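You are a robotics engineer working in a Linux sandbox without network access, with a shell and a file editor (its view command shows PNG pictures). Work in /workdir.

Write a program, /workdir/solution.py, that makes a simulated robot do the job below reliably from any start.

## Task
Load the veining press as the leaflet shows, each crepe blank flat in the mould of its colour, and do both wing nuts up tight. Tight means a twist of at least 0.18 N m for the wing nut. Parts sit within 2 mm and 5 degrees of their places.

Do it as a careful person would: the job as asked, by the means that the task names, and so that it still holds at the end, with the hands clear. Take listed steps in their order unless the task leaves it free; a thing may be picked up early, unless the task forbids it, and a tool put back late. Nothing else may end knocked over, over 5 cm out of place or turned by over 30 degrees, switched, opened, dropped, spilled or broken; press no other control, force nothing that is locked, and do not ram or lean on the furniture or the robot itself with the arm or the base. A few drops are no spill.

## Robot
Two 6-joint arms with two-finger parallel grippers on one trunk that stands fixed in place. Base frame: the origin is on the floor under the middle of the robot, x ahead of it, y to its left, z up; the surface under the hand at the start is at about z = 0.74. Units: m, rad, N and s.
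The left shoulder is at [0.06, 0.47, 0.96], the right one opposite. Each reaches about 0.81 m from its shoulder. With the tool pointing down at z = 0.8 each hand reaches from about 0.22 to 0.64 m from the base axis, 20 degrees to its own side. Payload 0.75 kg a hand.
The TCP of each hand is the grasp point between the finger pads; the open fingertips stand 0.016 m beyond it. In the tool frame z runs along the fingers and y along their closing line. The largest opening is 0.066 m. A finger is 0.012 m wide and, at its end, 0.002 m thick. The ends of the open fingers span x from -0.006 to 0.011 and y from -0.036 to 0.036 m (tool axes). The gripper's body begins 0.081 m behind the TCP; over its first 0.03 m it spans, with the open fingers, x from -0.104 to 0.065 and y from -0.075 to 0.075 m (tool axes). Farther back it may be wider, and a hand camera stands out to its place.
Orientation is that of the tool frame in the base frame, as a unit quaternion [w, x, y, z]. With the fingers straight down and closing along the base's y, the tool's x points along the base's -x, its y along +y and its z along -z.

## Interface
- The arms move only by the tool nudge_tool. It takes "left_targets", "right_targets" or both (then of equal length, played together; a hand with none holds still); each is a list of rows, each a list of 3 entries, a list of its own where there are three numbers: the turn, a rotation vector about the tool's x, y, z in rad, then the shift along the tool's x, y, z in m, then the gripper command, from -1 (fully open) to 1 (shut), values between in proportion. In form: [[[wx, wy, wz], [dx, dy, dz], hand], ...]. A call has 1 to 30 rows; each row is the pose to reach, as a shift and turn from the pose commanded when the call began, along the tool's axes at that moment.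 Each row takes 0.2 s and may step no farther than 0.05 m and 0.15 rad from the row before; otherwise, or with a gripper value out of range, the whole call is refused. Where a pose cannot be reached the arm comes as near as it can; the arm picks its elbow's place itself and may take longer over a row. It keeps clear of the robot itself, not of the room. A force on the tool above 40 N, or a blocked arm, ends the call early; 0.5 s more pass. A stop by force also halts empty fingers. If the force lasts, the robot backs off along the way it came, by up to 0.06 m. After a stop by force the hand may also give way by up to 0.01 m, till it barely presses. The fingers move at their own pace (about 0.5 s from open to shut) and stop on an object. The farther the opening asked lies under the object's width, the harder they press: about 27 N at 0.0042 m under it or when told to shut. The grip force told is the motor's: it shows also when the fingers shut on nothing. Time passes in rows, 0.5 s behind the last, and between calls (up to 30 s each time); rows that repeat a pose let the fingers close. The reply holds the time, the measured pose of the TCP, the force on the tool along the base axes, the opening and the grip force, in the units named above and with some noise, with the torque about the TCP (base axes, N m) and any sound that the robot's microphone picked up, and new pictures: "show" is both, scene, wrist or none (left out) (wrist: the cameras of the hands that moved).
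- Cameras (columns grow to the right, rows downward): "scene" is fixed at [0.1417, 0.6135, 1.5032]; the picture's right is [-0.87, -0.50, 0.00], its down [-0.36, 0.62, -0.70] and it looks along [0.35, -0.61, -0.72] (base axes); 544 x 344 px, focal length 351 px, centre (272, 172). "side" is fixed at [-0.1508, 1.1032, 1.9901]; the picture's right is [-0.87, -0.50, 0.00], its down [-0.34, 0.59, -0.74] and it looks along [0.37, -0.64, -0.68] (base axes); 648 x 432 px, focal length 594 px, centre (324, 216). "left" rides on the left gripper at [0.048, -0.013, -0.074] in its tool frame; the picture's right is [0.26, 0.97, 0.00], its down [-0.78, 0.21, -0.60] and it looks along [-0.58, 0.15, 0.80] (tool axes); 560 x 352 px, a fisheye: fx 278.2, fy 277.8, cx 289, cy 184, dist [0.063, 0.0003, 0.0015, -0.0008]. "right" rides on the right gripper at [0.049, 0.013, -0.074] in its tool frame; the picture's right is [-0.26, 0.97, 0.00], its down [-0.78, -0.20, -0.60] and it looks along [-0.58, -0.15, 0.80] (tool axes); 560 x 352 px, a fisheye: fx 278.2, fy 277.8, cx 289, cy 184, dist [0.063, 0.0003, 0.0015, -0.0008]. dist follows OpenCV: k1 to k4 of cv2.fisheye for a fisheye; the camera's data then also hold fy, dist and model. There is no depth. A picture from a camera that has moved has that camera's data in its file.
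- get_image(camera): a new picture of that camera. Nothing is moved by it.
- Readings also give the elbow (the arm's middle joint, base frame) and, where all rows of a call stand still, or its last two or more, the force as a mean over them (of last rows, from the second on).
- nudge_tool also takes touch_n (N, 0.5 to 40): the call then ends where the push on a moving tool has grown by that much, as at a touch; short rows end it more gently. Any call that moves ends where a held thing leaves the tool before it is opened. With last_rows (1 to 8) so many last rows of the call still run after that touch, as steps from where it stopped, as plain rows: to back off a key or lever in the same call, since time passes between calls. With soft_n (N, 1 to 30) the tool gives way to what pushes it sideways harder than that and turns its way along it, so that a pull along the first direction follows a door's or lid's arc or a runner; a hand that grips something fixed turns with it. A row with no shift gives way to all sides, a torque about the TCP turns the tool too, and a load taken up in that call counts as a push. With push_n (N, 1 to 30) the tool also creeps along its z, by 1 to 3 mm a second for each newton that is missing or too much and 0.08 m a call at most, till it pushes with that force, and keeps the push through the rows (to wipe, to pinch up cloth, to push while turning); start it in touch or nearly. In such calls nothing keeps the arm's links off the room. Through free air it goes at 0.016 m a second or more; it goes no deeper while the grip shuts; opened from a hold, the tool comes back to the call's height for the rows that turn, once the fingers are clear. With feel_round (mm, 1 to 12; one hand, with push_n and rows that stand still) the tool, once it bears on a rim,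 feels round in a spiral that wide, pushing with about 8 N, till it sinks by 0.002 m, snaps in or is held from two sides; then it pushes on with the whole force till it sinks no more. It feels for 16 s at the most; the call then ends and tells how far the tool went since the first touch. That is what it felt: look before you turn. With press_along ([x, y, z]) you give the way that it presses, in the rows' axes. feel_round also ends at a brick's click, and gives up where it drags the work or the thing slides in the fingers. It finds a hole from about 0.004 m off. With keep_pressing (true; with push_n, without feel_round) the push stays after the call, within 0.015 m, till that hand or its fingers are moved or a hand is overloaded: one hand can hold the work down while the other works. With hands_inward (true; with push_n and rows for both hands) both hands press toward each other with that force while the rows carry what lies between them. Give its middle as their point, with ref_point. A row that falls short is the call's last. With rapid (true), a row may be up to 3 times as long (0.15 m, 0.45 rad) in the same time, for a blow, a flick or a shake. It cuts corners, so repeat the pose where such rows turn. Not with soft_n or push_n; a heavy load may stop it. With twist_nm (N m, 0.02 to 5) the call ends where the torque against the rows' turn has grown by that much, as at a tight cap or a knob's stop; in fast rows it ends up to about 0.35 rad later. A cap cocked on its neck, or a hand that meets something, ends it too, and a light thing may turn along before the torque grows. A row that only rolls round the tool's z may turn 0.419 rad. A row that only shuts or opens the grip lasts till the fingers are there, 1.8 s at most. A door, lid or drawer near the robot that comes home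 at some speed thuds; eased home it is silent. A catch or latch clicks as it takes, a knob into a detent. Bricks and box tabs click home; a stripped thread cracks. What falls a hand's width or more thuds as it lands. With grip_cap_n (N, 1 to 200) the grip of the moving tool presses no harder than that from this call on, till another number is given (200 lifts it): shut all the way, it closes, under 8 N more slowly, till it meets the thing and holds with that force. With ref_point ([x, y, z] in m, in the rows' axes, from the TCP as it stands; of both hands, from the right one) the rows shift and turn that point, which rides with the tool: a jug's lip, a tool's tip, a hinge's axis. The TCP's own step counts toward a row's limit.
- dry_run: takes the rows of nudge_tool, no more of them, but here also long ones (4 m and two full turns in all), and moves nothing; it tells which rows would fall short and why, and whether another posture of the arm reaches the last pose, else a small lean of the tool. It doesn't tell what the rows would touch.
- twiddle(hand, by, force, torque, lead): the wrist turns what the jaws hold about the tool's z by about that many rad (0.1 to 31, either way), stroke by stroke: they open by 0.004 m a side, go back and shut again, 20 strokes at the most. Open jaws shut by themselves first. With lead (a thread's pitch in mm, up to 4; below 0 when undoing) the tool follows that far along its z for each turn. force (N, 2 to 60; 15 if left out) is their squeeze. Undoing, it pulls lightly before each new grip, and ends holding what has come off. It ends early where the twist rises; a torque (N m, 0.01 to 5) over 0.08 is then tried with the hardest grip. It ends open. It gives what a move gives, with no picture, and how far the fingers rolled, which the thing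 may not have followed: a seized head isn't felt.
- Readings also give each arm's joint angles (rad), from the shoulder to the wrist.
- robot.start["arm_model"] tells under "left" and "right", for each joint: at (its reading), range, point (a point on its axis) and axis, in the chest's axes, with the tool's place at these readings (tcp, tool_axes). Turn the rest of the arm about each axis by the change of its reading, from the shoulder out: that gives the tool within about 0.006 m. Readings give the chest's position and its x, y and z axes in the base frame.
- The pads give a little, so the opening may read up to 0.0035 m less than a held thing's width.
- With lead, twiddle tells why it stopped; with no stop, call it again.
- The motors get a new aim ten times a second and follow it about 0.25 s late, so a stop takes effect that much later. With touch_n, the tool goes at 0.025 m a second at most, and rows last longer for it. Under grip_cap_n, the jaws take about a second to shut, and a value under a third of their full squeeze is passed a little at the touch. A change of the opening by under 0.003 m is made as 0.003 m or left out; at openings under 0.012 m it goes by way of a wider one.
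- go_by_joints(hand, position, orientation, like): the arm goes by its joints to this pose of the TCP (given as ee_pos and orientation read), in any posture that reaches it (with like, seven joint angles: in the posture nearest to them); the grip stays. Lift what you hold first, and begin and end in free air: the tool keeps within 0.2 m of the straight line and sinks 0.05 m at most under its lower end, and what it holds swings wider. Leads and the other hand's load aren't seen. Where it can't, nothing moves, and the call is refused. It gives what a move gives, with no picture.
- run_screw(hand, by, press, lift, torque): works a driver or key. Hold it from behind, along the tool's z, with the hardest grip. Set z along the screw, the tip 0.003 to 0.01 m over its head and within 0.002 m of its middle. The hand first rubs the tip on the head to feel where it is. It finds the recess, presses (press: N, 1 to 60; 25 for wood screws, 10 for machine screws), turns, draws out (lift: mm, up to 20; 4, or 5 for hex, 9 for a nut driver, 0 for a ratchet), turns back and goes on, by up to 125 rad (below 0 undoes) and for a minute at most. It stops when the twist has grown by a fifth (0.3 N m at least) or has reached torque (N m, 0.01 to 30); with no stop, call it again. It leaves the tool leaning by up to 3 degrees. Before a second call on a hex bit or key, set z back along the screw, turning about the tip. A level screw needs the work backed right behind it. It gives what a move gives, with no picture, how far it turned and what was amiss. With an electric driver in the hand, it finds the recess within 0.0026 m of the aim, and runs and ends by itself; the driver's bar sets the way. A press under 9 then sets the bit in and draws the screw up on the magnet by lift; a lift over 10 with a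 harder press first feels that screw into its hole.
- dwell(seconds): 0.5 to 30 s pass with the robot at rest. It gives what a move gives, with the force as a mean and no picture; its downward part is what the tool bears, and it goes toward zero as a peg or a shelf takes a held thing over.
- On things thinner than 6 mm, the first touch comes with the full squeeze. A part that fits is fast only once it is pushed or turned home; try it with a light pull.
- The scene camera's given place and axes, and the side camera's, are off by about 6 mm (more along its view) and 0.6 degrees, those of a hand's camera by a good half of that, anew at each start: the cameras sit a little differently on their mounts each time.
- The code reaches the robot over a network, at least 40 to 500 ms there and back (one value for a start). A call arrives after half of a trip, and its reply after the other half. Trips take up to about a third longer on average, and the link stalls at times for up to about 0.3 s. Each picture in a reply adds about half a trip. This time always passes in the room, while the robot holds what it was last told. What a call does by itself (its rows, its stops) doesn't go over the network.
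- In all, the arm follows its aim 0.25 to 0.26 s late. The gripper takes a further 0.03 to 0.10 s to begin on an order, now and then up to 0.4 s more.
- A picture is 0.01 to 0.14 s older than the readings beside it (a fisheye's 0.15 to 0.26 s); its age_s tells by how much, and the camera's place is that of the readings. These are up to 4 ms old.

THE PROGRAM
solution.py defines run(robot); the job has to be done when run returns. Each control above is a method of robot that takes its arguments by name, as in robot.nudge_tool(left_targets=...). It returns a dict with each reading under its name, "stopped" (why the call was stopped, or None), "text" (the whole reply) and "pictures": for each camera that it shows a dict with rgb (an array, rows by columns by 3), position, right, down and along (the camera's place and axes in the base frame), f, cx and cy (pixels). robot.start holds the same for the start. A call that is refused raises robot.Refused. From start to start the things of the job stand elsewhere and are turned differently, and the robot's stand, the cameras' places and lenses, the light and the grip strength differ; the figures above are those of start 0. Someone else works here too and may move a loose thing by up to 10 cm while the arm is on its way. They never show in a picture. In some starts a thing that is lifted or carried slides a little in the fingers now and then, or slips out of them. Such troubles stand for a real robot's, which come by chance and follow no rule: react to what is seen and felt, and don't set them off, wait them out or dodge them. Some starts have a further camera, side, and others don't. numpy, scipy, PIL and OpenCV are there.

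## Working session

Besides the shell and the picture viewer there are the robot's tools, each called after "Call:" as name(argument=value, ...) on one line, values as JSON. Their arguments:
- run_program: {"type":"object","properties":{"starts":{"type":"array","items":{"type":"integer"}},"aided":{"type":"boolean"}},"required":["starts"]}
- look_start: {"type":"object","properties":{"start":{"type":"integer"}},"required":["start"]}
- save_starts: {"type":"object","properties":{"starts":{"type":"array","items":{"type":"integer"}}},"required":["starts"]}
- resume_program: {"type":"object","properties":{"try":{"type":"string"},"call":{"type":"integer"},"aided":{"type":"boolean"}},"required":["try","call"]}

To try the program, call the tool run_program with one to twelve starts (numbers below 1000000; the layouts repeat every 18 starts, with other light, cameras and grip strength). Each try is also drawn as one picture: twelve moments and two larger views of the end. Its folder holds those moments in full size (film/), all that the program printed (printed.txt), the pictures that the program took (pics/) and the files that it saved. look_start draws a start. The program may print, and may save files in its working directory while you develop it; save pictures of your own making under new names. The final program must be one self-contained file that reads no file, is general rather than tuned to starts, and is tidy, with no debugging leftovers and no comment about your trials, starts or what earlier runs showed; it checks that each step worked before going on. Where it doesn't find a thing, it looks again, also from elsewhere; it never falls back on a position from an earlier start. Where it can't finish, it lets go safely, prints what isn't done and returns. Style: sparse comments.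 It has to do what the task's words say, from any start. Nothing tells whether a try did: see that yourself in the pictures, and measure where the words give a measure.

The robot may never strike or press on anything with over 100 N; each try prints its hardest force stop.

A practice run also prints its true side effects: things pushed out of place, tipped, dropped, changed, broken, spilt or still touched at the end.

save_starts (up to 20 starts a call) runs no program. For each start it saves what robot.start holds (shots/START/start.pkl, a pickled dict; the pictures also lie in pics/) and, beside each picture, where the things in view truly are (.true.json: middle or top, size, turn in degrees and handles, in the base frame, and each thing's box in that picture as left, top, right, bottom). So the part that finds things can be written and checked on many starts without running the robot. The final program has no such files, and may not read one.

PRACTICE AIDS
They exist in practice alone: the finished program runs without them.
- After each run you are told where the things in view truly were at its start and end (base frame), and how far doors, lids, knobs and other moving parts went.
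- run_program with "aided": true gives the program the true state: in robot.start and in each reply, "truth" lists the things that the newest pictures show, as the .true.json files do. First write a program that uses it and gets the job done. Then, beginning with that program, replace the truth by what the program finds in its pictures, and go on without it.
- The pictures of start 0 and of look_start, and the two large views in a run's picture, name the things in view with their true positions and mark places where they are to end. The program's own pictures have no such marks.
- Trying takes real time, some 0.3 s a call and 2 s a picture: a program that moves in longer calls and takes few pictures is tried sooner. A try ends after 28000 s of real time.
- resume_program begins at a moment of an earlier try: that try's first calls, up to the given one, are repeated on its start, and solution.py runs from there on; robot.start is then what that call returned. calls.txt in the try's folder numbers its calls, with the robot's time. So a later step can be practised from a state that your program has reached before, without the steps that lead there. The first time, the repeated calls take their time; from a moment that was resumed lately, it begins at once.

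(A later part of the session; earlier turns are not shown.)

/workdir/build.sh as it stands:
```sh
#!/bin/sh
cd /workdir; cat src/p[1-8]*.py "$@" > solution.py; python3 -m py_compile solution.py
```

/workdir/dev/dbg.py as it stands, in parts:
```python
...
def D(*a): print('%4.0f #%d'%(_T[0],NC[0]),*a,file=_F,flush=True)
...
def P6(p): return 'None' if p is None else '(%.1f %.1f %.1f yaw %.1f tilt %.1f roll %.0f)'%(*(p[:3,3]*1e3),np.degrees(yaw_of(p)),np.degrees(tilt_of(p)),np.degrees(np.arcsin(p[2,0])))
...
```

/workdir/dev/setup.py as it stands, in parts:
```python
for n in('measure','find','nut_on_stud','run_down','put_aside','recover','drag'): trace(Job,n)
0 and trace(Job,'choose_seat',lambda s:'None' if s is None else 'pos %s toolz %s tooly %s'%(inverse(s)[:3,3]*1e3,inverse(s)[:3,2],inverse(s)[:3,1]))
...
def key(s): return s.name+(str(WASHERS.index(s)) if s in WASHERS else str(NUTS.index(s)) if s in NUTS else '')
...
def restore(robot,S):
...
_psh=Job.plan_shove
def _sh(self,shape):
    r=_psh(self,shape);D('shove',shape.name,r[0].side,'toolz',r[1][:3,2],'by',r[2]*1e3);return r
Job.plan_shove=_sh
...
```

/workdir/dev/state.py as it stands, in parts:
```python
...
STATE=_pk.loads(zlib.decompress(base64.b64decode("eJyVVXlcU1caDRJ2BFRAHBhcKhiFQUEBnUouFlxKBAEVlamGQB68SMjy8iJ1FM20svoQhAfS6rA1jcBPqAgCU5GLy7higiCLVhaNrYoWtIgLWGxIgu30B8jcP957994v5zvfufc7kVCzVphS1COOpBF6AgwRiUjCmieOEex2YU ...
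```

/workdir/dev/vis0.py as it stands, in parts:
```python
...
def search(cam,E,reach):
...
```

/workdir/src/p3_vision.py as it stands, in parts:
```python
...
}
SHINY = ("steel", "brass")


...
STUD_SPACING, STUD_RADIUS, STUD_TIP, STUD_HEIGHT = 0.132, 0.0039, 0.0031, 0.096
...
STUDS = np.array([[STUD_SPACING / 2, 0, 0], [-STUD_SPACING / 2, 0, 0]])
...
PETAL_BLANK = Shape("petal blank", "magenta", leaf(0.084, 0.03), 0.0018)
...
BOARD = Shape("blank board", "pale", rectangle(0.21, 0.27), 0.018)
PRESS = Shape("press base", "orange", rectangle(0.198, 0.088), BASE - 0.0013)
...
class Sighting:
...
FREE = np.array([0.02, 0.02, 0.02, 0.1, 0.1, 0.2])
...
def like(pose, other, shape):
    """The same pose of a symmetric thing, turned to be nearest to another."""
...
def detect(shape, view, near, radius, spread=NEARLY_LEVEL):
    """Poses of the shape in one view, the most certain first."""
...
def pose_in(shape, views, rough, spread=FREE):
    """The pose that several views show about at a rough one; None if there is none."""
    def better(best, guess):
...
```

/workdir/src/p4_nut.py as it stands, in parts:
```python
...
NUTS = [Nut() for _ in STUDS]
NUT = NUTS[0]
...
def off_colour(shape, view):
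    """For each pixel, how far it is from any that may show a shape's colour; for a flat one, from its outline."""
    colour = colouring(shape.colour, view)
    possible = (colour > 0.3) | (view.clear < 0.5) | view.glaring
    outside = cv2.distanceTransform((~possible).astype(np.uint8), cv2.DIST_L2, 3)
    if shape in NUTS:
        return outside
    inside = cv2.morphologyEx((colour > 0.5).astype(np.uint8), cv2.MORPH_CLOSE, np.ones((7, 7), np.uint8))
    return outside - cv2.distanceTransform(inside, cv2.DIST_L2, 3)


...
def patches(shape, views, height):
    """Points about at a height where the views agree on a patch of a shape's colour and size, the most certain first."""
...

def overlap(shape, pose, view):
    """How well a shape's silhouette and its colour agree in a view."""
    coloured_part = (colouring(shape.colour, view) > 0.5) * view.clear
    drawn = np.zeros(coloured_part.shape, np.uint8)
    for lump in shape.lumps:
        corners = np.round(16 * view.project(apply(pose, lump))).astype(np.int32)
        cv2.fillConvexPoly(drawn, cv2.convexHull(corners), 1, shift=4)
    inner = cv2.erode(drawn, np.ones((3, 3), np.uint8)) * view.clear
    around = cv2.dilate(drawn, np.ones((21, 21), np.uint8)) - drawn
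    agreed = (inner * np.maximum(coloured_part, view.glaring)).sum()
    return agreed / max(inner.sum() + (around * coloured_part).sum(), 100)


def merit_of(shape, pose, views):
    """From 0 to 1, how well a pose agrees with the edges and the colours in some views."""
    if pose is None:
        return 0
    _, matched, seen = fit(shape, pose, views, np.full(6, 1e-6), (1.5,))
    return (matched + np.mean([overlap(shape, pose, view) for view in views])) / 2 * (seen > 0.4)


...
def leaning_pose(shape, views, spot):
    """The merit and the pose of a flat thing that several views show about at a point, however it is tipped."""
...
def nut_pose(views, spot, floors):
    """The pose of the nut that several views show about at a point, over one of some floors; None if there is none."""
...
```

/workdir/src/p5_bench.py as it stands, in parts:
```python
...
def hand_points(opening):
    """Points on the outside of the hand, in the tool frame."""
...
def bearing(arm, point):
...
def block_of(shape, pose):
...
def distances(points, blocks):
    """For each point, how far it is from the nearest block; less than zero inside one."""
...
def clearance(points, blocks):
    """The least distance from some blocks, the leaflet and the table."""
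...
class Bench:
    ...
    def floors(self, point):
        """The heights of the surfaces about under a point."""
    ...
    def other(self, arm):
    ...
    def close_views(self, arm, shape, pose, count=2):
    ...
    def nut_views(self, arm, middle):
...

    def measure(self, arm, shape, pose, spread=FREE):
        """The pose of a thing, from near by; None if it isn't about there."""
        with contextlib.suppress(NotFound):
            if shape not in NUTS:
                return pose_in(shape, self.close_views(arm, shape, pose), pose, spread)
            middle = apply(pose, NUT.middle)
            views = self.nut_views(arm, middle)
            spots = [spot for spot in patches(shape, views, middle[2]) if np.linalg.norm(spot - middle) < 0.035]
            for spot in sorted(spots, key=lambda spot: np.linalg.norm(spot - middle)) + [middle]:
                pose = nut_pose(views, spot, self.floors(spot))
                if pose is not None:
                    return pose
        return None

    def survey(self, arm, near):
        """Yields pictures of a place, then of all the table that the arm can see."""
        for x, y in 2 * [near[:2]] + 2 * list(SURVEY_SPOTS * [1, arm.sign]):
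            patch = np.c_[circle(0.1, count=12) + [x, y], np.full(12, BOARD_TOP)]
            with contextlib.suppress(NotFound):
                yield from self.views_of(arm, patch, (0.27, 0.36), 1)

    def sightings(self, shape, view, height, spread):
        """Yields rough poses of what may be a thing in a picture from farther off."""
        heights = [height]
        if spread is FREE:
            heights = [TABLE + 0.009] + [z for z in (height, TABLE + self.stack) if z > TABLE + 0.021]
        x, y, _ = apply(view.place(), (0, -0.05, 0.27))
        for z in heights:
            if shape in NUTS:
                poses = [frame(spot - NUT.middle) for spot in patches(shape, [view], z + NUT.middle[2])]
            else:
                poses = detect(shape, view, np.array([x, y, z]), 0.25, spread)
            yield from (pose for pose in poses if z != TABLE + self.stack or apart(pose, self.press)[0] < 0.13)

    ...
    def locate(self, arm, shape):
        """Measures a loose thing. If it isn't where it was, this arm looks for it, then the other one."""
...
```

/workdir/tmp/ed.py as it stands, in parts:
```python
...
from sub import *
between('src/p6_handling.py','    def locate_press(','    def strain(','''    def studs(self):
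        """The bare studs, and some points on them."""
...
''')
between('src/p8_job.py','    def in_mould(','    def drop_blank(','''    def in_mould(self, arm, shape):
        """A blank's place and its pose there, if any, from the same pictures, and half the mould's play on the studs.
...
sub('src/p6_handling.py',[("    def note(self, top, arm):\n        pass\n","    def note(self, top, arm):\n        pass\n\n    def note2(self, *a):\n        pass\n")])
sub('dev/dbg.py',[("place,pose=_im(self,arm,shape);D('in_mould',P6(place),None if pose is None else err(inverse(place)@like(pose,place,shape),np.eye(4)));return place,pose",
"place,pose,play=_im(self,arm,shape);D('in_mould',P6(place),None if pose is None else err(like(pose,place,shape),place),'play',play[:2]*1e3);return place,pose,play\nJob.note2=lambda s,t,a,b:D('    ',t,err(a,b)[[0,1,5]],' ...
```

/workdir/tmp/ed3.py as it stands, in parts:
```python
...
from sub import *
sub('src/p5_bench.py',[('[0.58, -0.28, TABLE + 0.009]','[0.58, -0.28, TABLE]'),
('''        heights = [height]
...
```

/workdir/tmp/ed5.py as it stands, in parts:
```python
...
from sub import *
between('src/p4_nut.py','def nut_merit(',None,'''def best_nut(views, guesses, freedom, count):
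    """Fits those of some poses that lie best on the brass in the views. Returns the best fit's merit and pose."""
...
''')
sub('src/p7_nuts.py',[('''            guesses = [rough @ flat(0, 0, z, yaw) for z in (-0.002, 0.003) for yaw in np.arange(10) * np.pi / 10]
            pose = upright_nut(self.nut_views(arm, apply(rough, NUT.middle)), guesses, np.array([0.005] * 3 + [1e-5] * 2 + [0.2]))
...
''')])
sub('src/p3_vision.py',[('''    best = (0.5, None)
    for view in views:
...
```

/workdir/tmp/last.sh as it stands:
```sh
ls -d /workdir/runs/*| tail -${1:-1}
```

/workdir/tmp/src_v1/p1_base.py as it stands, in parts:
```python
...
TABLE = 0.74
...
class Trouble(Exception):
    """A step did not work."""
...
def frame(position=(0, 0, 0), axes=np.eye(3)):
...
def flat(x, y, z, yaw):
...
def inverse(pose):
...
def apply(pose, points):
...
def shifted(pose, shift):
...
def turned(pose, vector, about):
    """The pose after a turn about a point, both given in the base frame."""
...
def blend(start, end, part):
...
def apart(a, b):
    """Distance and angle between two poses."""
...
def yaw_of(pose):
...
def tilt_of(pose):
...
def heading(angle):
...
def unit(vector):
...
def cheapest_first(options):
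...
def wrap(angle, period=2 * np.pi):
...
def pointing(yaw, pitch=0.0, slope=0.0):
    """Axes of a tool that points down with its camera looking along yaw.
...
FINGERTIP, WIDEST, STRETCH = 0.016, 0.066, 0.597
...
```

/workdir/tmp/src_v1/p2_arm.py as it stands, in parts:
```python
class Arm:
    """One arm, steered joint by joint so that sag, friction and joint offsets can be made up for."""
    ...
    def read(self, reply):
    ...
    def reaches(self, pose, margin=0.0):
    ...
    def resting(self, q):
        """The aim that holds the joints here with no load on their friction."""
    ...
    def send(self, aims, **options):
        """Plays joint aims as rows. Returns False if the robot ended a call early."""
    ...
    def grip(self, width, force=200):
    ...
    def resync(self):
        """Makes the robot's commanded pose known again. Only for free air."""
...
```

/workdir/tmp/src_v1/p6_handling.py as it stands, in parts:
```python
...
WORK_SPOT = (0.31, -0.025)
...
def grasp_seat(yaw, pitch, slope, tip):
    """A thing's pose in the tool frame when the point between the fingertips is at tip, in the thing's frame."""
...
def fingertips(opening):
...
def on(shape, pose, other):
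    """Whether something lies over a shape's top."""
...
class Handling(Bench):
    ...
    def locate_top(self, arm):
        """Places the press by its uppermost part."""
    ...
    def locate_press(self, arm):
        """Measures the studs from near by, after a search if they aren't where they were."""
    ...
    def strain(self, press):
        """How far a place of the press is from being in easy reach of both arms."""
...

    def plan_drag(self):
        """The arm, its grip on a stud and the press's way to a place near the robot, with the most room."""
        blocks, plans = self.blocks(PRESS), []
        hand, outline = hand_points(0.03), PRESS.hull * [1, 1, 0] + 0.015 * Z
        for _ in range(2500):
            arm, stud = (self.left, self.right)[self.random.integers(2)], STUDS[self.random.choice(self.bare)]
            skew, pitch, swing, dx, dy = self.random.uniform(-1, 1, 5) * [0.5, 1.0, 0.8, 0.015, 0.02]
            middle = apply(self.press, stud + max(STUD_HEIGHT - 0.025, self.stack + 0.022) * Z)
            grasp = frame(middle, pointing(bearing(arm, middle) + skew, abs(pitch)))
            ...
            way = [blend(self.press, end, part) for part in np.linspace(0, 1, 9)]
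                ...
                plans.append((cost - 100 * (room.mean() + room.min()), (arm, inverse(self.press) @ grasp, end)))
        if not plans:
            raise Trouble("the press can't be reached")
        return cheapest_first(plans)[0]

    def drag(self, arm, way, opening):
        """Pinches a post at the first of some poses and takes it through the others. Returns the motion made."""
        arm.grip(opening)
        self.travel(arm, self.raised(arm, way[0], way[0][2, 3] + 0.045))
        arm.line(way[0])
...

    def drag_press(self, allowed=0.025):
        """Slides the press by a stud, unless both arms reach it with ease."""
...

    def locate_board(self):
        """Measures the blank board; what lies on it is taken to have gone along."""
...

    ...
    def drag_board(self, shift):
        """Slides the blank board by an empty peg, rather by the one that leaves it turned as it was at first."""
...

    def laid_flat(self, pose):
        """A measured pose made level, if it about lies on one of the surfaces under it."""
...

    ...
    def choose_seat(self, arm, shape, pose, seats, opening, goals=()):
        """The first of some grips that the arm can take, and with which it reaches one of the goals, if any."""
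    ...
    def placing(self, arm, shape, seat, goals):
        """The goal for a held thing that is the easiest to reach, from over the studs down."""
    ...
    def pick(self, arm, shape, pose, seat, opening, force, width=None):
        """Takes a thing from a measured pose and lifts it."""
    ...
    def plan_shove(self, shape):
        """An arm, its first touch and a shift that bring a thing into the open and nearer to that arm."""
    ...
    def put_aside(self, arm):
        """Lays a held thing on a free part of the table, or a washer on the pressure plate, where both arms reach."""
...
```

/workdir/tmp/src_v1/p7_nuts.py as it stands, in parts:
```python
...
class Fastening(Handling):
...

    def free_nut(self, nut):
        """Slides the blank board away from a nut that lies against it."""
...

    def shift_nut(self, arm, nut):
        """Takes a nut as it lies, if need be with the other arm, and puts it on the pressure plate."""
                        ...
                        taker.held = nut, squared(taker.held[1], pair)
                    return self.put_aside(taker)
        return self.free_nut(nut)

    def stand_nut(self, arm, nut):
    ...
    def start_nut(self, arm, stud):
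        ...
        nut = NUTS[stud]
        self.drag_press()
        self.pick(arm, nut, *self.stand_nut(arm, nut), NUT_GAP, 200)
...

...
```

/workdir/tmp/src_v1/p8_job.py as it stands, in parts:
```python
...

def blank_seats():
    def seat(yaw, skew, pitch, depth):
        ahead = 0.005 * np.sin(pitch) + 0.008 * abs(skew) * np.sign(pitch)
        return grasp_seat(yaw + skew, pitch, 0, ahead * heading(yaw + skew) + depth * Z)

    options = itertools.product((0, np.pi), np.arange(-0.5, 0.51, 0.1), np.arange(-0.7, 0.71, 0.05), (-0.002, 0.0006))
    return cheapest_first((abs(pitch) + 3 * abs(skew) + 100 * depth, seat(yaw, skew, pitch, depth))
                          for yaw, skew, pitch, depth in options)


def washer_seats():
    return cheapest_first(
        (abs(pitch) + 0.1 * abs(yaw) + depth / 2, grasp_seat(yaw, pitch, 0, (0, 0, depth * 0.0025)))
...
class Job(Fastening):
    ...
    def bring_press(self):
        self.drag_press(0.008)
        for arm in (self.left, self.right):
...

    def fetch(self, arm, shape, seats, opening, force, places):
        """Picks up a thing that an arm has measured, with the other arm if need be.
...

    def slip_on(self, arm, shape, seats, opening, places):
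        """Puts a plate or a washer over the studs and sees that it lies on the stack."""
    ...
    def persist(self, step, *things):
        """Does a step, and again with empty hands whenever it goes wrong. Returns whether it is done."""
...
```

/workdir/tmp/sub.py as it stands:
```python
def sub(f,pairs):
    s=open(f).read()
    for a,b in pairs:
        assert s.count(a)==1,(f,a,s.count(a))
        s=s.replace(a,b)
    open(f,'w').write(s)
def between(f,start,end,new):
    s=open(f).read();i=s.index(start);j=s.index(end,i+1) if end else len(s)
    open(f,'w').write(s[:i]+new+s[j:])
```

```bash
cd /workdir; python3 - <<'E'
exec(open('tmp/sub.py').read())
f='src/p5_bench.py'
between(f,'    def measure(self','    def survey(','''    def measure(self, arm, shape, pose, spread=FREE):
        """The pose of a thing, from near by; None if it isn't about there."""
        with contextlib.suppress(NotFound):
            if shape in NUTS:
                return self.measure_nut(arm, apply(pose, NUT.middle))
            views = self.close_views(arm, shape, pose)
            found = pose_in(shape, views, pose, spread)
            if spread is FREE and merit_of(shape, found, views) < 0.8:
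                return self.measure_leaning(arm, shape, pose, views, found)
            return found
        return None

    def measure_nut(self, arm, middle):
        views = self.nut_views(arm, middle)
        poses = (nut_pose(views, spot, self.floors(spot)) for spot in patches_near(NUT, views, middle, 0.035) + [middle])
        return next((pose for pose in poses if pose is not None), None)

    def measure_leaning(self, arm, shape, rough, views, found):
        """Looks again at a flat thing that does not seem to lie flat. Returns the pose found unless another is better."""
        middle, radius = apply(rough, shape.middle), 0.05 + 0.3 * shape.length
        spots = [spot for view in views for spot in patches_near(shape, [view], middle, radius)]
        if not spots:
            return found
        views = views + self.close_views(arm, shape, shifted(rough, spots[0] - middle), 3)
        views = [view for view in views if patches_near(shape, [view], middle, radius)]
        best = max(merit_of(shape, found, views) + 0.02, 0.65), found
        for spot in patches_near(shape, views, middle, radius)[:2] if len(views) > 1 else []:
            merit, pose = leaning_pose(shape, views, spot)
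            if merit > best[0]:
                best = merit, like(pose, rough, shape)
        return best[1]

''')
sub(f,[('''            if shape in NUTS:
                poses = [frame(spot - NUT.middle) for spot in patches(shape, [view], z + NUT.middle[2])]
            else:
                poses = detect(shape, view, np.array([x, y, z]), 0.25, spread)
''','''            poses = [] if shape in NUTS else detect(shape, view, np.array([x, y, z]), 0.25, spread)
            if spread is FREE and shape.colour not in COMMON and not poses:
                poses = [frame(spot - shape.middle) for spot in patches(shape, [view], z + shape.middle[2])]
''')])
sub('src/p3_vision.py',[('SHINY = ("steel", "brass")\n','SHINY, COMMON = ("steel", "brass"), ("steel", "orange", "pale")\n')])
sub('src/p4_nut.py',[('''def overlap(shape''','''def patches_near(shape, views, point, radius):
    gaps = [(np.linalg.norm(spot - point), spot) for spot in patches(shape, views, point[2])]
    return cheapest_first((gap, spot) for gap, spot in gaps if gap < radius)


def overlap(shape'''),
('''    if pose is None:
        return 0
    _, matched''','''    if pose is None or not views:
        return 0
    _, matched''')])

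f='src/p6_handling.py'
between(f,'    def plan_drag','    def drag(self','''    def plan_drag(self, leaner):
        """The arm, its grip on a stud and the press's way to a place near the robot, with the most room."""
        blocks, plans = self.blocks(PRESS), []
        hand, outline = hand_points(0.03), PRESS.hull * [1, 1, 0] + 0.015 * Z
        scatter = (0.015, 0.02) if leaner is None else (0.04, 0.06)
        for _ in range(2500):
            arm, stud = (self.left, self.right)[self.random.integers(2)], STUDS[self.random.choice(self.bare)]
            skew, pitch, swing, dx, dy = self.random.uniform(-1, 1, 5) * [0.5, 1.0, 0.8, *scatter]
            middle = apply(self.press, stud + max(STUD_HEIGHT - 0.025, self.stack + 0.022) * Z)
            grasp = frame(middle, pointing(bearing(arm, middle) + skew, abs(pitch)))
            end = flat(WORK_SPOT[0] + dx, WORK_SPOT[1] + dy, TABLE, yaw_of(self.press) + swing)
            way = [blend(self.press, end, part) for part in np.linspace(0, 1, 9)]
            grasps = [pose @ inverse(self.press) @ grasp for pose in way]
            if (all(arm.reaches(pose, 0.03) for pose in [shifted(grasps[k], 0.04 * Z) for k in (0, -1)] + grasps)
                    and all(clearance(apply(pose, hand), blocks) > 0.01 for pose in grasps)):
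                room = np.minimum([clearance(apply(pose, outline), blocks) for pose in way], 0.02)
                cost = 0.5 * abs(pitch) + 0.3 * abs(swing) + 0.3 * abs(skew) + 40 * self.strain(end)
                if leaner is not None:
                    cost -= 100 * min(self.gap(leaner, PRESS, end), 0.035)
                plans.append((cost - 100 * (room.mean() + room.min()), (arm, inverse(self.press) @ grasp, end)))
        if not plans:
            raise Trouble("the press can't be reached")
        return cheapest_first(plans)[0]

''')
between(f,'    def drag_press','    def locate_board','''    def drag_press(self, leaner=None):
        """Slides the press by a stud, and away from a thing that lies against it if there is one."""
        arm, grasp, end = self.plan_drag(leaner)
        planned = self.press
        self.locate_press(arm)
        if apart(planned, self.press)[0] < 0.012:
            way = [blend(self.press, end, part) @ grasp for part in np.linspace(0, 1, 30)]
            moved = self.drag(arm, way, 0.04) @ self.press
            self.press = flat(*moved[:2, 3], TABLE, yaw_of(moved))
            self.locate_top(arm)

    def draw_near(self, allowed=0.025):
        """Slides the press till both arms reach it with ease."""
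        for _ in range(4):
            if self.strain(self.press) < allowed or not self.bare:
                return
            self.drag_press()
        if self.strain(self.press) > 0.03:
            raise Trouble("the press would not come near")

''')
sub(f,[('''    def laid_flat(self''','''    def gap(self, shape, support, pose):
        """How far a loose thing is from the blank board or the press's base at some pose."""
        return distances(apply(self.loose[shape], shape.hull), [block_of(support, pose)]).min()

    def free(self, shape):
        """Slides the blank board or the press away from a thing on the table beside it. Returns whether it did."""
        if apply(self.loose[shape], shape.hull)[:, 2].min() > TABLE + 0.008:
            return False
        from_board, from_press = self.gap(shape, BOARD, self.board), self.gap(shape, PRESS, self.press)
        if from_press < min(from_board, 0.025) and self.bare:
            self.drag_press(shape)
        elif from_board < 0.035:
            self.locate_board()
            middle = apply(inverse(self.board) @ self.loose[shape], shape.middle)
            side = np.argmax(abs(middle[:2]) - [BOARD.length / 2, BOARD.width / 2])
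            self.drag_board(-0.03 * np.sign(middle[side]) * self.board[:3, side])
        else:
            return False
        return True

    def laid_flat(self'''),
('''        if not plans:
            raise Trouble(f"the {shape.name} can't be reached as it lies")
        return cheapest_first(plans)[0]

    def shove(self, seer, shape):
        """Slides a flat thing that one arm has measured and neither can grip. Returns the arm that slid it."""
        arm, touch, shift = self.plan_shove(shape)
''','''        return cheapest_first(plans)[0] if plans else None

    def loosen(self, arm, shape):
        """Makes room round a flat thing that one arm has measured and neither can grip. Returns the arm to go on."""
        plan = self.plan_shove(shape)
        if (plan is None or tilt_of(self.loose[shape]) > 0.4) and self.free(shape):
            return arm
        if plan is None:
            raise Trouble(f"the {shape.name} can't be reached as it lies")
        return self.shove(arm, shape, *plan)

    def shove(self, seer, shape, arm, touch, shift):
        """Slides a flat thing under the fingertips. Returns the arm that slid it."""
''')])
f='src/p7_nuts.py'
between(f,'    def free_nut','    def shift_nut','')
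sub(f,[('''        return self.free_nut(nut)
''','''        if not self.free(nut):
            raise Trouble("a wing nut can't be reached as it lies")
'''),('''                    return self.put_aside(taker)
''','''                    self.put_aside(taker)
                    return
'''),('self.drag_press()','self.draw_near()')])
f='src/p8_job.py'
between(f,'def blank_seats','def washer_seats','''def blank_seats():
    def seat(yaw, skew, pitch, slope, depth):
        ahead = 0.005 * np.sin(pitch) + 0.008 * abs(skew) * np.sign(pitch)
        return grasp_seat(yaw + skew, pitch, slope, ahead * heading(yaw + skew) + (depth - 0.015 * abs(slope)) * Z)

    options = itertools.product((0, np.pi), np.arange(-0.5, 0.51, 0.125), np.arange(-0.7, 0.71, 0.07),
                                (0, 0.2, -0.2, 0.35, -0.35), (-0.0035, -0.002, 0.0006))
    return cheapest_first((abs(pitch) + 3 * abs(skew) + 4 * abs(slope) + 100 * depth, seat(yaw, skew, pitch, slope, depth))
                          for yaw, skew, pitch, slope, depth in options)


''')
between(f,'    def fetch','    def slip_on','''    def fetch(self, arm, shape, seats, widest, force, places):
        """Picks up a thing that an arm has measured, with the other arm if need be.

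        Returns the arm, and the one of some places in the press's frame that it can bring the thing to.
        """
        for _ in range(8):
            self.draw_near()
            pose, goals = self.laid_flat(self.loose[shape]), [self.press @ place for place in places]
            choices = ((taker, opening, self.choose_seat(taker, shape, pose, seats, opening, aims))
                       for aims in (goals, []) for taker in (arm, self.other(arm))
                       for opening in (widest, shape.width + 0.007))
            taker, opening, seat = next((choice for choice in choices if choice[2] is not None), (None,) * 3)
            if taker is arm:
                break
            arm = taker or self.loosen(arm, shape)
            self.locate(arm, shape)
        else:
            raise Trouble(f"the {shape.name} can't be taken as it lies")
        self.pick(arm, shape, pose, seat, opening, force)
        goal = self.placing(arm, shape, arm.held[1], goals)
        if goal is None:
            raise Trouble(f"the {shape.name} can't be brought to its place as it is held")
        return arm, inverse(self.press) @ goal

''')
sub(f,[('self.drag_press(0.008)','self.draw_near(0.008)')])
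sub('dev/dbg.py',[("r=_psh(self,shape);D('shove',shape.name,r[0].side,'toolz',r[1][:3,2],'by',r[2]*1e3);return r","r=_psh(self,shape);r and D('plan shove',shape.name,r[0].side,'toolz',r[1][:3,2],'by',r[2]*1e3);return r"),
("for n in('measure','find',","for n in('measure_leaning','free','measure','find',")])
E
grep -n 'drag_press\|free_nut' src/*.py dev/dbg.py dev/setup.py; cat dev/e42.py; cat tmp/emb.py; cat dev/full.py
```

```text
src/p6_handling.py:115:    def drag_press(self, leaner=None):
src/p6_handling.py:131:            self.drag_press()
src/p6_handling.py:175:            self.drag_press(shape)
@guarded
def run(robot):
    J=restore(robot,STATE)
    J.persist(J.put_nut,1);J.persist(J.check_nut,0);J.persist(J.return_board);J.persist(J.withdraw)
import sys,base64,zlib
b=base64.b64encode(zlib.compress(open(sys.argv[1],'rb').read())).decode()
open('/workdir/dev/state.py','w').write('\nimport base64,zlib\nSTATE=_pk.loads(zlib.decompress(base64.b64decode("%s")))\n'%b)

run=guarded(run)Traceback (most recent call last):
  File "<stdin>", line 194, in <module>
  File "<string>", line 4, in sub
AssertionError: ('dev/dbg.py', "r=_psh(self,shape);D('shove',shape.name,r[0].side,'toolz',r[1][:3,2],'by',r[2]*1e3);return r", 0)
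```

```bash
cd /workdir; python3 - <<'E'
exec(open('tmp/sub.py').read())
f=[x for x in ('dev/dbg.py','dev/setup.py') if '_psh(self' in open(x).read()][0]
sub(f,[("r=_psh(self,shape);D('shove',shape.name,r[0].side,'toolz',r[1][:3,2],'by',r[2]*1e3);return r","r=_psh(self,shape);r and D('plan shove',shape.name,r[0].side,'toolz',r[1][:3,2],'by',r[2]*1e3);return r"),
("for n in('measure','find',","for n in('measure_leaning','free','measure','find',")])
E
cat > dev/drops.py <<'E'

# fault injection: open the fingers in mid-move while carrying
DROPS=dict(count={},left=None,rng=None,chance=0.75,most=2,only=None)
_call=Arm.call
def _dc(self,moves,aim,**options):
    if DROPS['rng'] is None: DROPS['rng']=np.random.default_rng(int(abs(self.robot.start['right_ee_pos'][0])*1e4)+DROPS.get('seed',0))
    rng=DROPS['rng']
    if self.held is None: DROPS['left']=None
    elif self.width==0 and not self.pressing:
        name=key(self.held[0])
        if DROPS['left'] is None:
            go=DROPS['count'].get(name,0)<DROPS['most'] and rng.random()<DROPS['chance'] and (DROPS['only'] is None or DROPS['only'] in name)
            DROPS['left']=int(rng.integers(*DROPS.get('rows',(3,30)))) if go else 10**9
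        if len(moves)>3:
            if DROPS['left']<len(moves):
                k=DROPS['left'];DROPS['left']=10**9;DROPS['count'][name]=DROPS['count'].get(name,0)+1
                wide=float(np.clip(1-2*(self.opening+0.008)/WIDEST,-1,1))
                mv=list(moves[:k+3]);mv+=[mv[-1]]*min(2,30-len(mv))
                rows=[[[float(v) for v in s],[float(v) for v in t],wide if k<=i<k+3 else 1.0] for i,(s,t) in enumerate(mv)]
                self.read(self.robot.nudge_tool(**{self.side+'_targets':rows}))
                self.goal,self.aim=self.q.copy(),self.resting(self.q)
                self.resync()
                self.send([self.aim]*8)
                D('>> DROPPED',name,'row',k,'hand',P6(self.pose),'opening',self.opening)
                if 'truth' in self.robot.start:
                    o=self.robot.get_image(camera='scene');NC[0]+=1
                    D('TRUTH',[(t['name'][:12],[round(v*1e3,1) for v in t['centre']],t.get('yaw'),t.get('tilt')) for t in o.get('truth',[]) if self.held[0].name.split()[0] in t['name']])
                return False
            DROPS['left']-=len(moves)
    return _call(self,moves,aim,**options)
Arm.call=_dc
E
cat > dev/e43.py <<'E'

@guarded
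def run(robot):
    J=restore(robot,STATE)
    J.loose[PETAL_BLANK]=flat(0.42,-0.12,TABLE,1.4)
    J.persist(J.lay_blank,PETAL_BLANK)
E
python3 tmp/emb.py runs/072_start25/stack_plate_petal_mould.pkl; ./build.sh dev/dbg.py dev/setup.py dev/state.py dev/e43.py
```

```text
(no output)
```

Call:
resume_program(try="072_start25", call=642)

```text
start 25: the program ran to its end; ended at 1836 s after 167 calls; force stops 0; side effects: none; picture: runs/073_start25/film.png
truly, at the start (base frame, m): veining press base middle [0.591, 0.035, 0.788], turned -55.0 degrees; leaf mould middle [0.567, 0.282, 0.773], turned -84.0 degrees; wired leaf blank middle [0.691, -0.347, 0.767], turned -90.0 degrees; petal mould middle [0.416, 0.266, 0.773], turned -84.0 degrees; wired petal blank middle [0.626, -0.347, 0.767], turned -90.0 degrees; cover mould middle [0.643, 0.29, 0.773], turned -84.0 degrees; pressure plate middle [0.492, 0.274, 0.773], turned -84.0 degrees; thick washer middle [0.491, -0.287, 0.767], turned -90.0 degrees; thick washer middle [0.491, -0.407, 0.767], turned -90.0 degrees; wing nut middle [0.608, -0.166, 0.748], turned -178.0 degrees; wing nut middle [0.511, -0.357, 0.766], turned 68.0 degrees; blank board middle [0.591, -0.347, 0.755], turned -90.0 degrees; mould board middle [0.529, 0.278, 0.753], turned -84.0 degrees
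truly, at the end (base frame, m): veining press base middle [0.272, -0.026, 0.788], turned -60.0 degrees; leaf mould middle [0.272, -0.026, 0.769], turned 120.0 degrees; wired leaf blank middle [0.271, -0.026, 0.773], turned 120.0 degrees; petal mould middle [0.272, -0.026, 0.783], turned 120.0 degrees; wired petal blank middle [0.272, -0.025, 0.787], turned 120.0 degrees; cover mould middle [0.643, 0.29, 0.773], turned -84.0 degrees; pressure plate middle [0.492, 0.274, 0.773], turned -84.0 degrees; thick washer middle [0.451, -0.291, 0.767], turned -97.0 degrees; thick washer middle [0.438, -0.41, 0.767], turned -96.0 degrees; wing nut middle [0.608, -0.166, 0.748], turned -178.0 degrees; wing nut middle [0.464, -0.361, 0.766], turned 62.0 degrees; mould board middle [0.529, 0.278, 0.753], turned -84.0 degrees; yellow t-shirt middle [0.568, 0.568, 0.775], its own corners (two of the hem, then the upper outer ends) [[0.628, 0.593, 0.741], [0.578, 0.546, 0.741], [0.464, 0.58, 0.742], [0.544, 0.608, 0.741]], the middle of its top edge [0.553, 0.589, 0.817], 17% lying open
```

```bash
cd /workdir; cat $(sh tmp/last.sh)/dbg.txt | cut -c1-170
```

```text
1393 #14 measure_leaning right petal blank -> None
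1393 #14 measure right petal blank -> None
1420 #27 measure_leaning right petal blank -> (408.9 -40.2 753.6 yaw 64.4 tilt 72.3 roll 2)
1420 #27 measure right petal blank -> (408.9 -40.2 753.6 yaw 64.4 tilt 72.3 roll 2)
1420 #27 find right petal blank -> (408.9 -40.2 753.6 yaw 64.4 tilt 72.3 roll 2)
1420 #27 plan shove petal blank right toolz [-0.24  0.26 -0.93] by [ 16.47 -57.76   0.  ]
1462 #31 locate_press right (307.1 -12.7 740.0 yaw 151.9 tilt 0.0 roll 0) moved [-1.36  2.57 -0.23] strain -0.018
1484 #41 drag right -> (34.4 150.5 -0.7 yaw -34.6 tilt 0.2 roll 0)
1496 #47 measure right petal mould -> None
1514 #53 measure right petal mould -> (303.4 -7.4 776.0 yaw 151.3 tilt 0.0 roll -0)
1514 #53 find right petal mould -> (303.4 -7.4 776.0 yaw 151.3 tilt 0.0 roll -0)
1514 #53 locate_top right (303.4 -7.4 740.0 yaw 151.3 tilt 0.0 roll -0) moved [25.35 27.49 33.99] strain -0.022
1514 #53 free petal blank -> True
1542 #65 measure_leaning right petal blank -> (406.4 -39.2 753.6 yaw 63.7 tilt 61.9 roll 6)
1542 #65 measure right petal blank -> (406.4 -39.2 753.6 yaw 63.7 tilt 61.9 roll 6)
1542 #65 plan shove petal blank right toolz [-0.3   0.16 -0.94] by [ 18.5  -79.05   0.  ]
1588 #70 locate_press right (303.6 -8.0 740.0 yaw 151.1 tilt 0.0 roll -0) moved [ 0.21 -0.57 -0.14] strain -0.022
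1610 #79 drag right -> (54.1 177.5 -1.5 yaw -42.4 tilt 0.2 roll 0)
1621 #84 measure right petal mould -> None
1636 #91 measure right petal mould -> (305.3 -2.7 776.0 yaw 147.7 tilt 0.0 roll -0)
1636 #91 find right petal mould -> (305.3 -2.7 776.0 yaw 147.7 tilt 0.0 roll -0)
1636 #91 locate_top right (305.3 -2.7 740.0 yaw 147.7 tilt 0.0 roll -0) moved [32.51 27.37 38.99] strain -0.013
1636 #91 free petal blank -> True
1664 #103 measure_leaning right petal blank -> (404.9 -39.6 754.2 yaw 59.8 tilt 65.5 roll 7)
1664 #103 measure right petal blank -> (404.9 -39.6 754.2 yaw 59.8 tilt 65.5 roll 7)
1664 #103 plan shove petal blank right toolz [-0.47  0.31 -0.82] by [ 32.88 -69.83   0.  ]
1718 #112 locate_press left (305.3 -4.5 740.0 yaw 147.5 tilt 0.0 roll -0) moved [-0.01 -1.75 -0.22] strain -0.014
1740 #121 drag left -> (34.7 169.8 1.5 yaw -36.9 tilt 0.3 roll -0)
1751 #126 measure left petal mould -> (266.8 -26.9 776.0 yaw 120.6 tilt 0.0 roll -0)
1751 #126 locate_top left (266.8 -26.9 740.0 yaw 120.6 tilt 0.0 roll -0) moved [-10.26  -5.54   9.97] strain -0.021
1751 #126 free petal blank -> True
1768 #132 measure right petal blank -> (405.9 -41.1 740.4 yaw 96.0 tilt 1.6 roll 2)
1768 #132 pick right petal blank at (405.9 -41.1 740.0 yaw 96.0 tilt 0.0 roll 0) toolz [ 0.  0. -1.] tooly [-0.99 -0.1   0.  ] seat [ 0.   0.  16.6]
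1786 #144    held petal blank m 0.86 moved [ 0.76 -0.81 -1.77  0.05 -1.48  0.38]
1786 #144    picked open 29.9 vs plan [ 1.43  0.23 -1.49 -0.06 -1.35  0.54]
1797 #148 measure right petal mould -> (266.6 -24.1 776.0 yaw 120.5 tilt 0.0 roll 0)
1797 #148 locate_top right (266.6 -24.1 740.0 yaw 120.5 tilt 0.0 roll 0) moved [-0.19  2.81 -0.06] strain -0.018
1836 #167 in_mould (266.9 -24.4 786.2 yaw 120.6 tilt 0.0 roll 0) [ 0.07 -0.3   0.23 -0.36 -0.35 -0.4 ] play [ 0.   0.1 -0. ]
1836 #167 == lay_blank_petal_blank OK
1836 #167 cpu 114 MB 195
```

```bash
cd /workdir; python3 - <<'E'
exec(open('/workdir/tmp/off.py').read())
import re
def pz(s):
    m=re.search(r'\((\S+) (\S+) (\S+) yaw (\S+)',s);return flat(float(m[1])/1e3,float(m[2])/1e3,0,np.radians(float(m[4])))
def trail(p,stud,shift,sway,n=12):
    for _ in range(n):
        r=p[:3,:3]@stud
        p=shifted(turned(p,np.cross(r,shift/n)/sway**2,apply(p,stud)),shift/n)
    return p
for f in sorted(glob.glob('runs/07[023]_*/dbg.txt')):
    ls=open(f).read().split('\n')
    for i,l in enumerate(ls):
        if ' drag ' in l and 'locate_press' in ls[i-1]:
            a=pz(ls[i-1]);M=pz(l);nx=[x for x in ls[i:i+6] if 'locate_top' in x]
            if not nx: continue
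            b=pz(nx[0])
            k=np.argmin([np.linalg.norm(apply(M@a,s)-apply(b,s)) for s in STUDS]);s=STUDS[k]
            sh=apply(b,s)-apply(a,s)
            print(f[5:16],'stud miss %.0f'%(1e3*np.linalg.norm(apply(M@a,s)-apply(b,s))),'shift %.0f'%(1e3*np.linalg.norm(sh)),'along %.2f'%(unit(sh)@unit(a[:3,:3]@s)),'hand %.0f'%np.degrees(yaw_of(M)),'real %.0f'%np.degrees(wrap(yaw_of(b)-yaw_of(a))),'model',[round(np.degrees(wrap(yaw_of(trail(a,s,sh,w))-yaw_of(a)))) for w in (0.09,0.105,0.12,0.15)])
E
```

```text
070_start21 stud miss 3 shift 181 along 1.00 hand -20 real -13 model [-2, -2, -2, -1]
070_start22 stud miss 2 shift 282 along 0.71 hand -27 real -38 model [-41, -37, -32, -25]
070_start22 stud miss 1 shift 71 along -0.11 hand -31 real -27 model [-32, -24, -19, -12]
070_start23 stud miss 6 shift 233 along -0.12 hand 42 real 64 model [80, 67, 55, 38]
070_start24 stud miss 5 shift 208 along 0.76 hand -43 real -33 model [-34, -29, -25, -18]
070_start27 stud miss 5 shift 216 along -0.99 hand -45 real -43 model [36, 21, 14, 8]
070_start28 stud miss 132 shift 208 along 0.50 hand -42 real -130 model [-49, -42, -36, -26]
070_start28 stud miss 1 shift 132 along 0.53 hand 42 real 31 model [38, 30, 25, 17]
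070_start32 stud miss 125 shift 232 along -0.34 hand 40 real 123 model [87, 72, 58, 38]
070_start32 stud miss 11 shift 90 along -0.98 hand -46 real -15 model [12, 8, 6, 3]
070_start32 stud miss 11 shift 91 along -0.29 hand -44 real -35 model [-41, -31, -24, -15]
070_start33 stud miss 1 shift 261 along 1.00 hand -43 real -22 model [-1, -1, -1, -1]
070_start33 stud miss 5 shift 14 along 0.63 hand -16 real -14 model [5, 4, 3, 2]
072_start18 stud miss 1 shift 274 along 0.87 hand -38 real -27 model [-27, -25, -22, -17]
072_start18 stud miss 10 shift 24 along -0.12 hand -25 real -9 model [-11, -8, -6, -4]
072_start19 stud miss 8 shift 229 along 0.83 hand -20 real 11 model [30, 26, 22, 17]
072_start19 stud miss 5 shift 9 along 1.00 hand -28 real -1 model [0, 0, 0, 0]
072_start19 stud miss 14 shift 3 along -0.88 hand -31 real 1 model [1, 0, 0, 0]
072_start19 stud miss 5 shift 62 along -0.22 hand -28 real -24 model [-29, -21, -16, -10]
072_start20 stud miss 4 shift 213 along 0.55 hand -44 real -51 model [-47, -40, -34, -25]Traceback (most recent call last):
  File "<stdin>", line 14, in <module>
  File "<stdin>", line 4, in pz
TypeError: 'NoneType' object is not subscriptable
```

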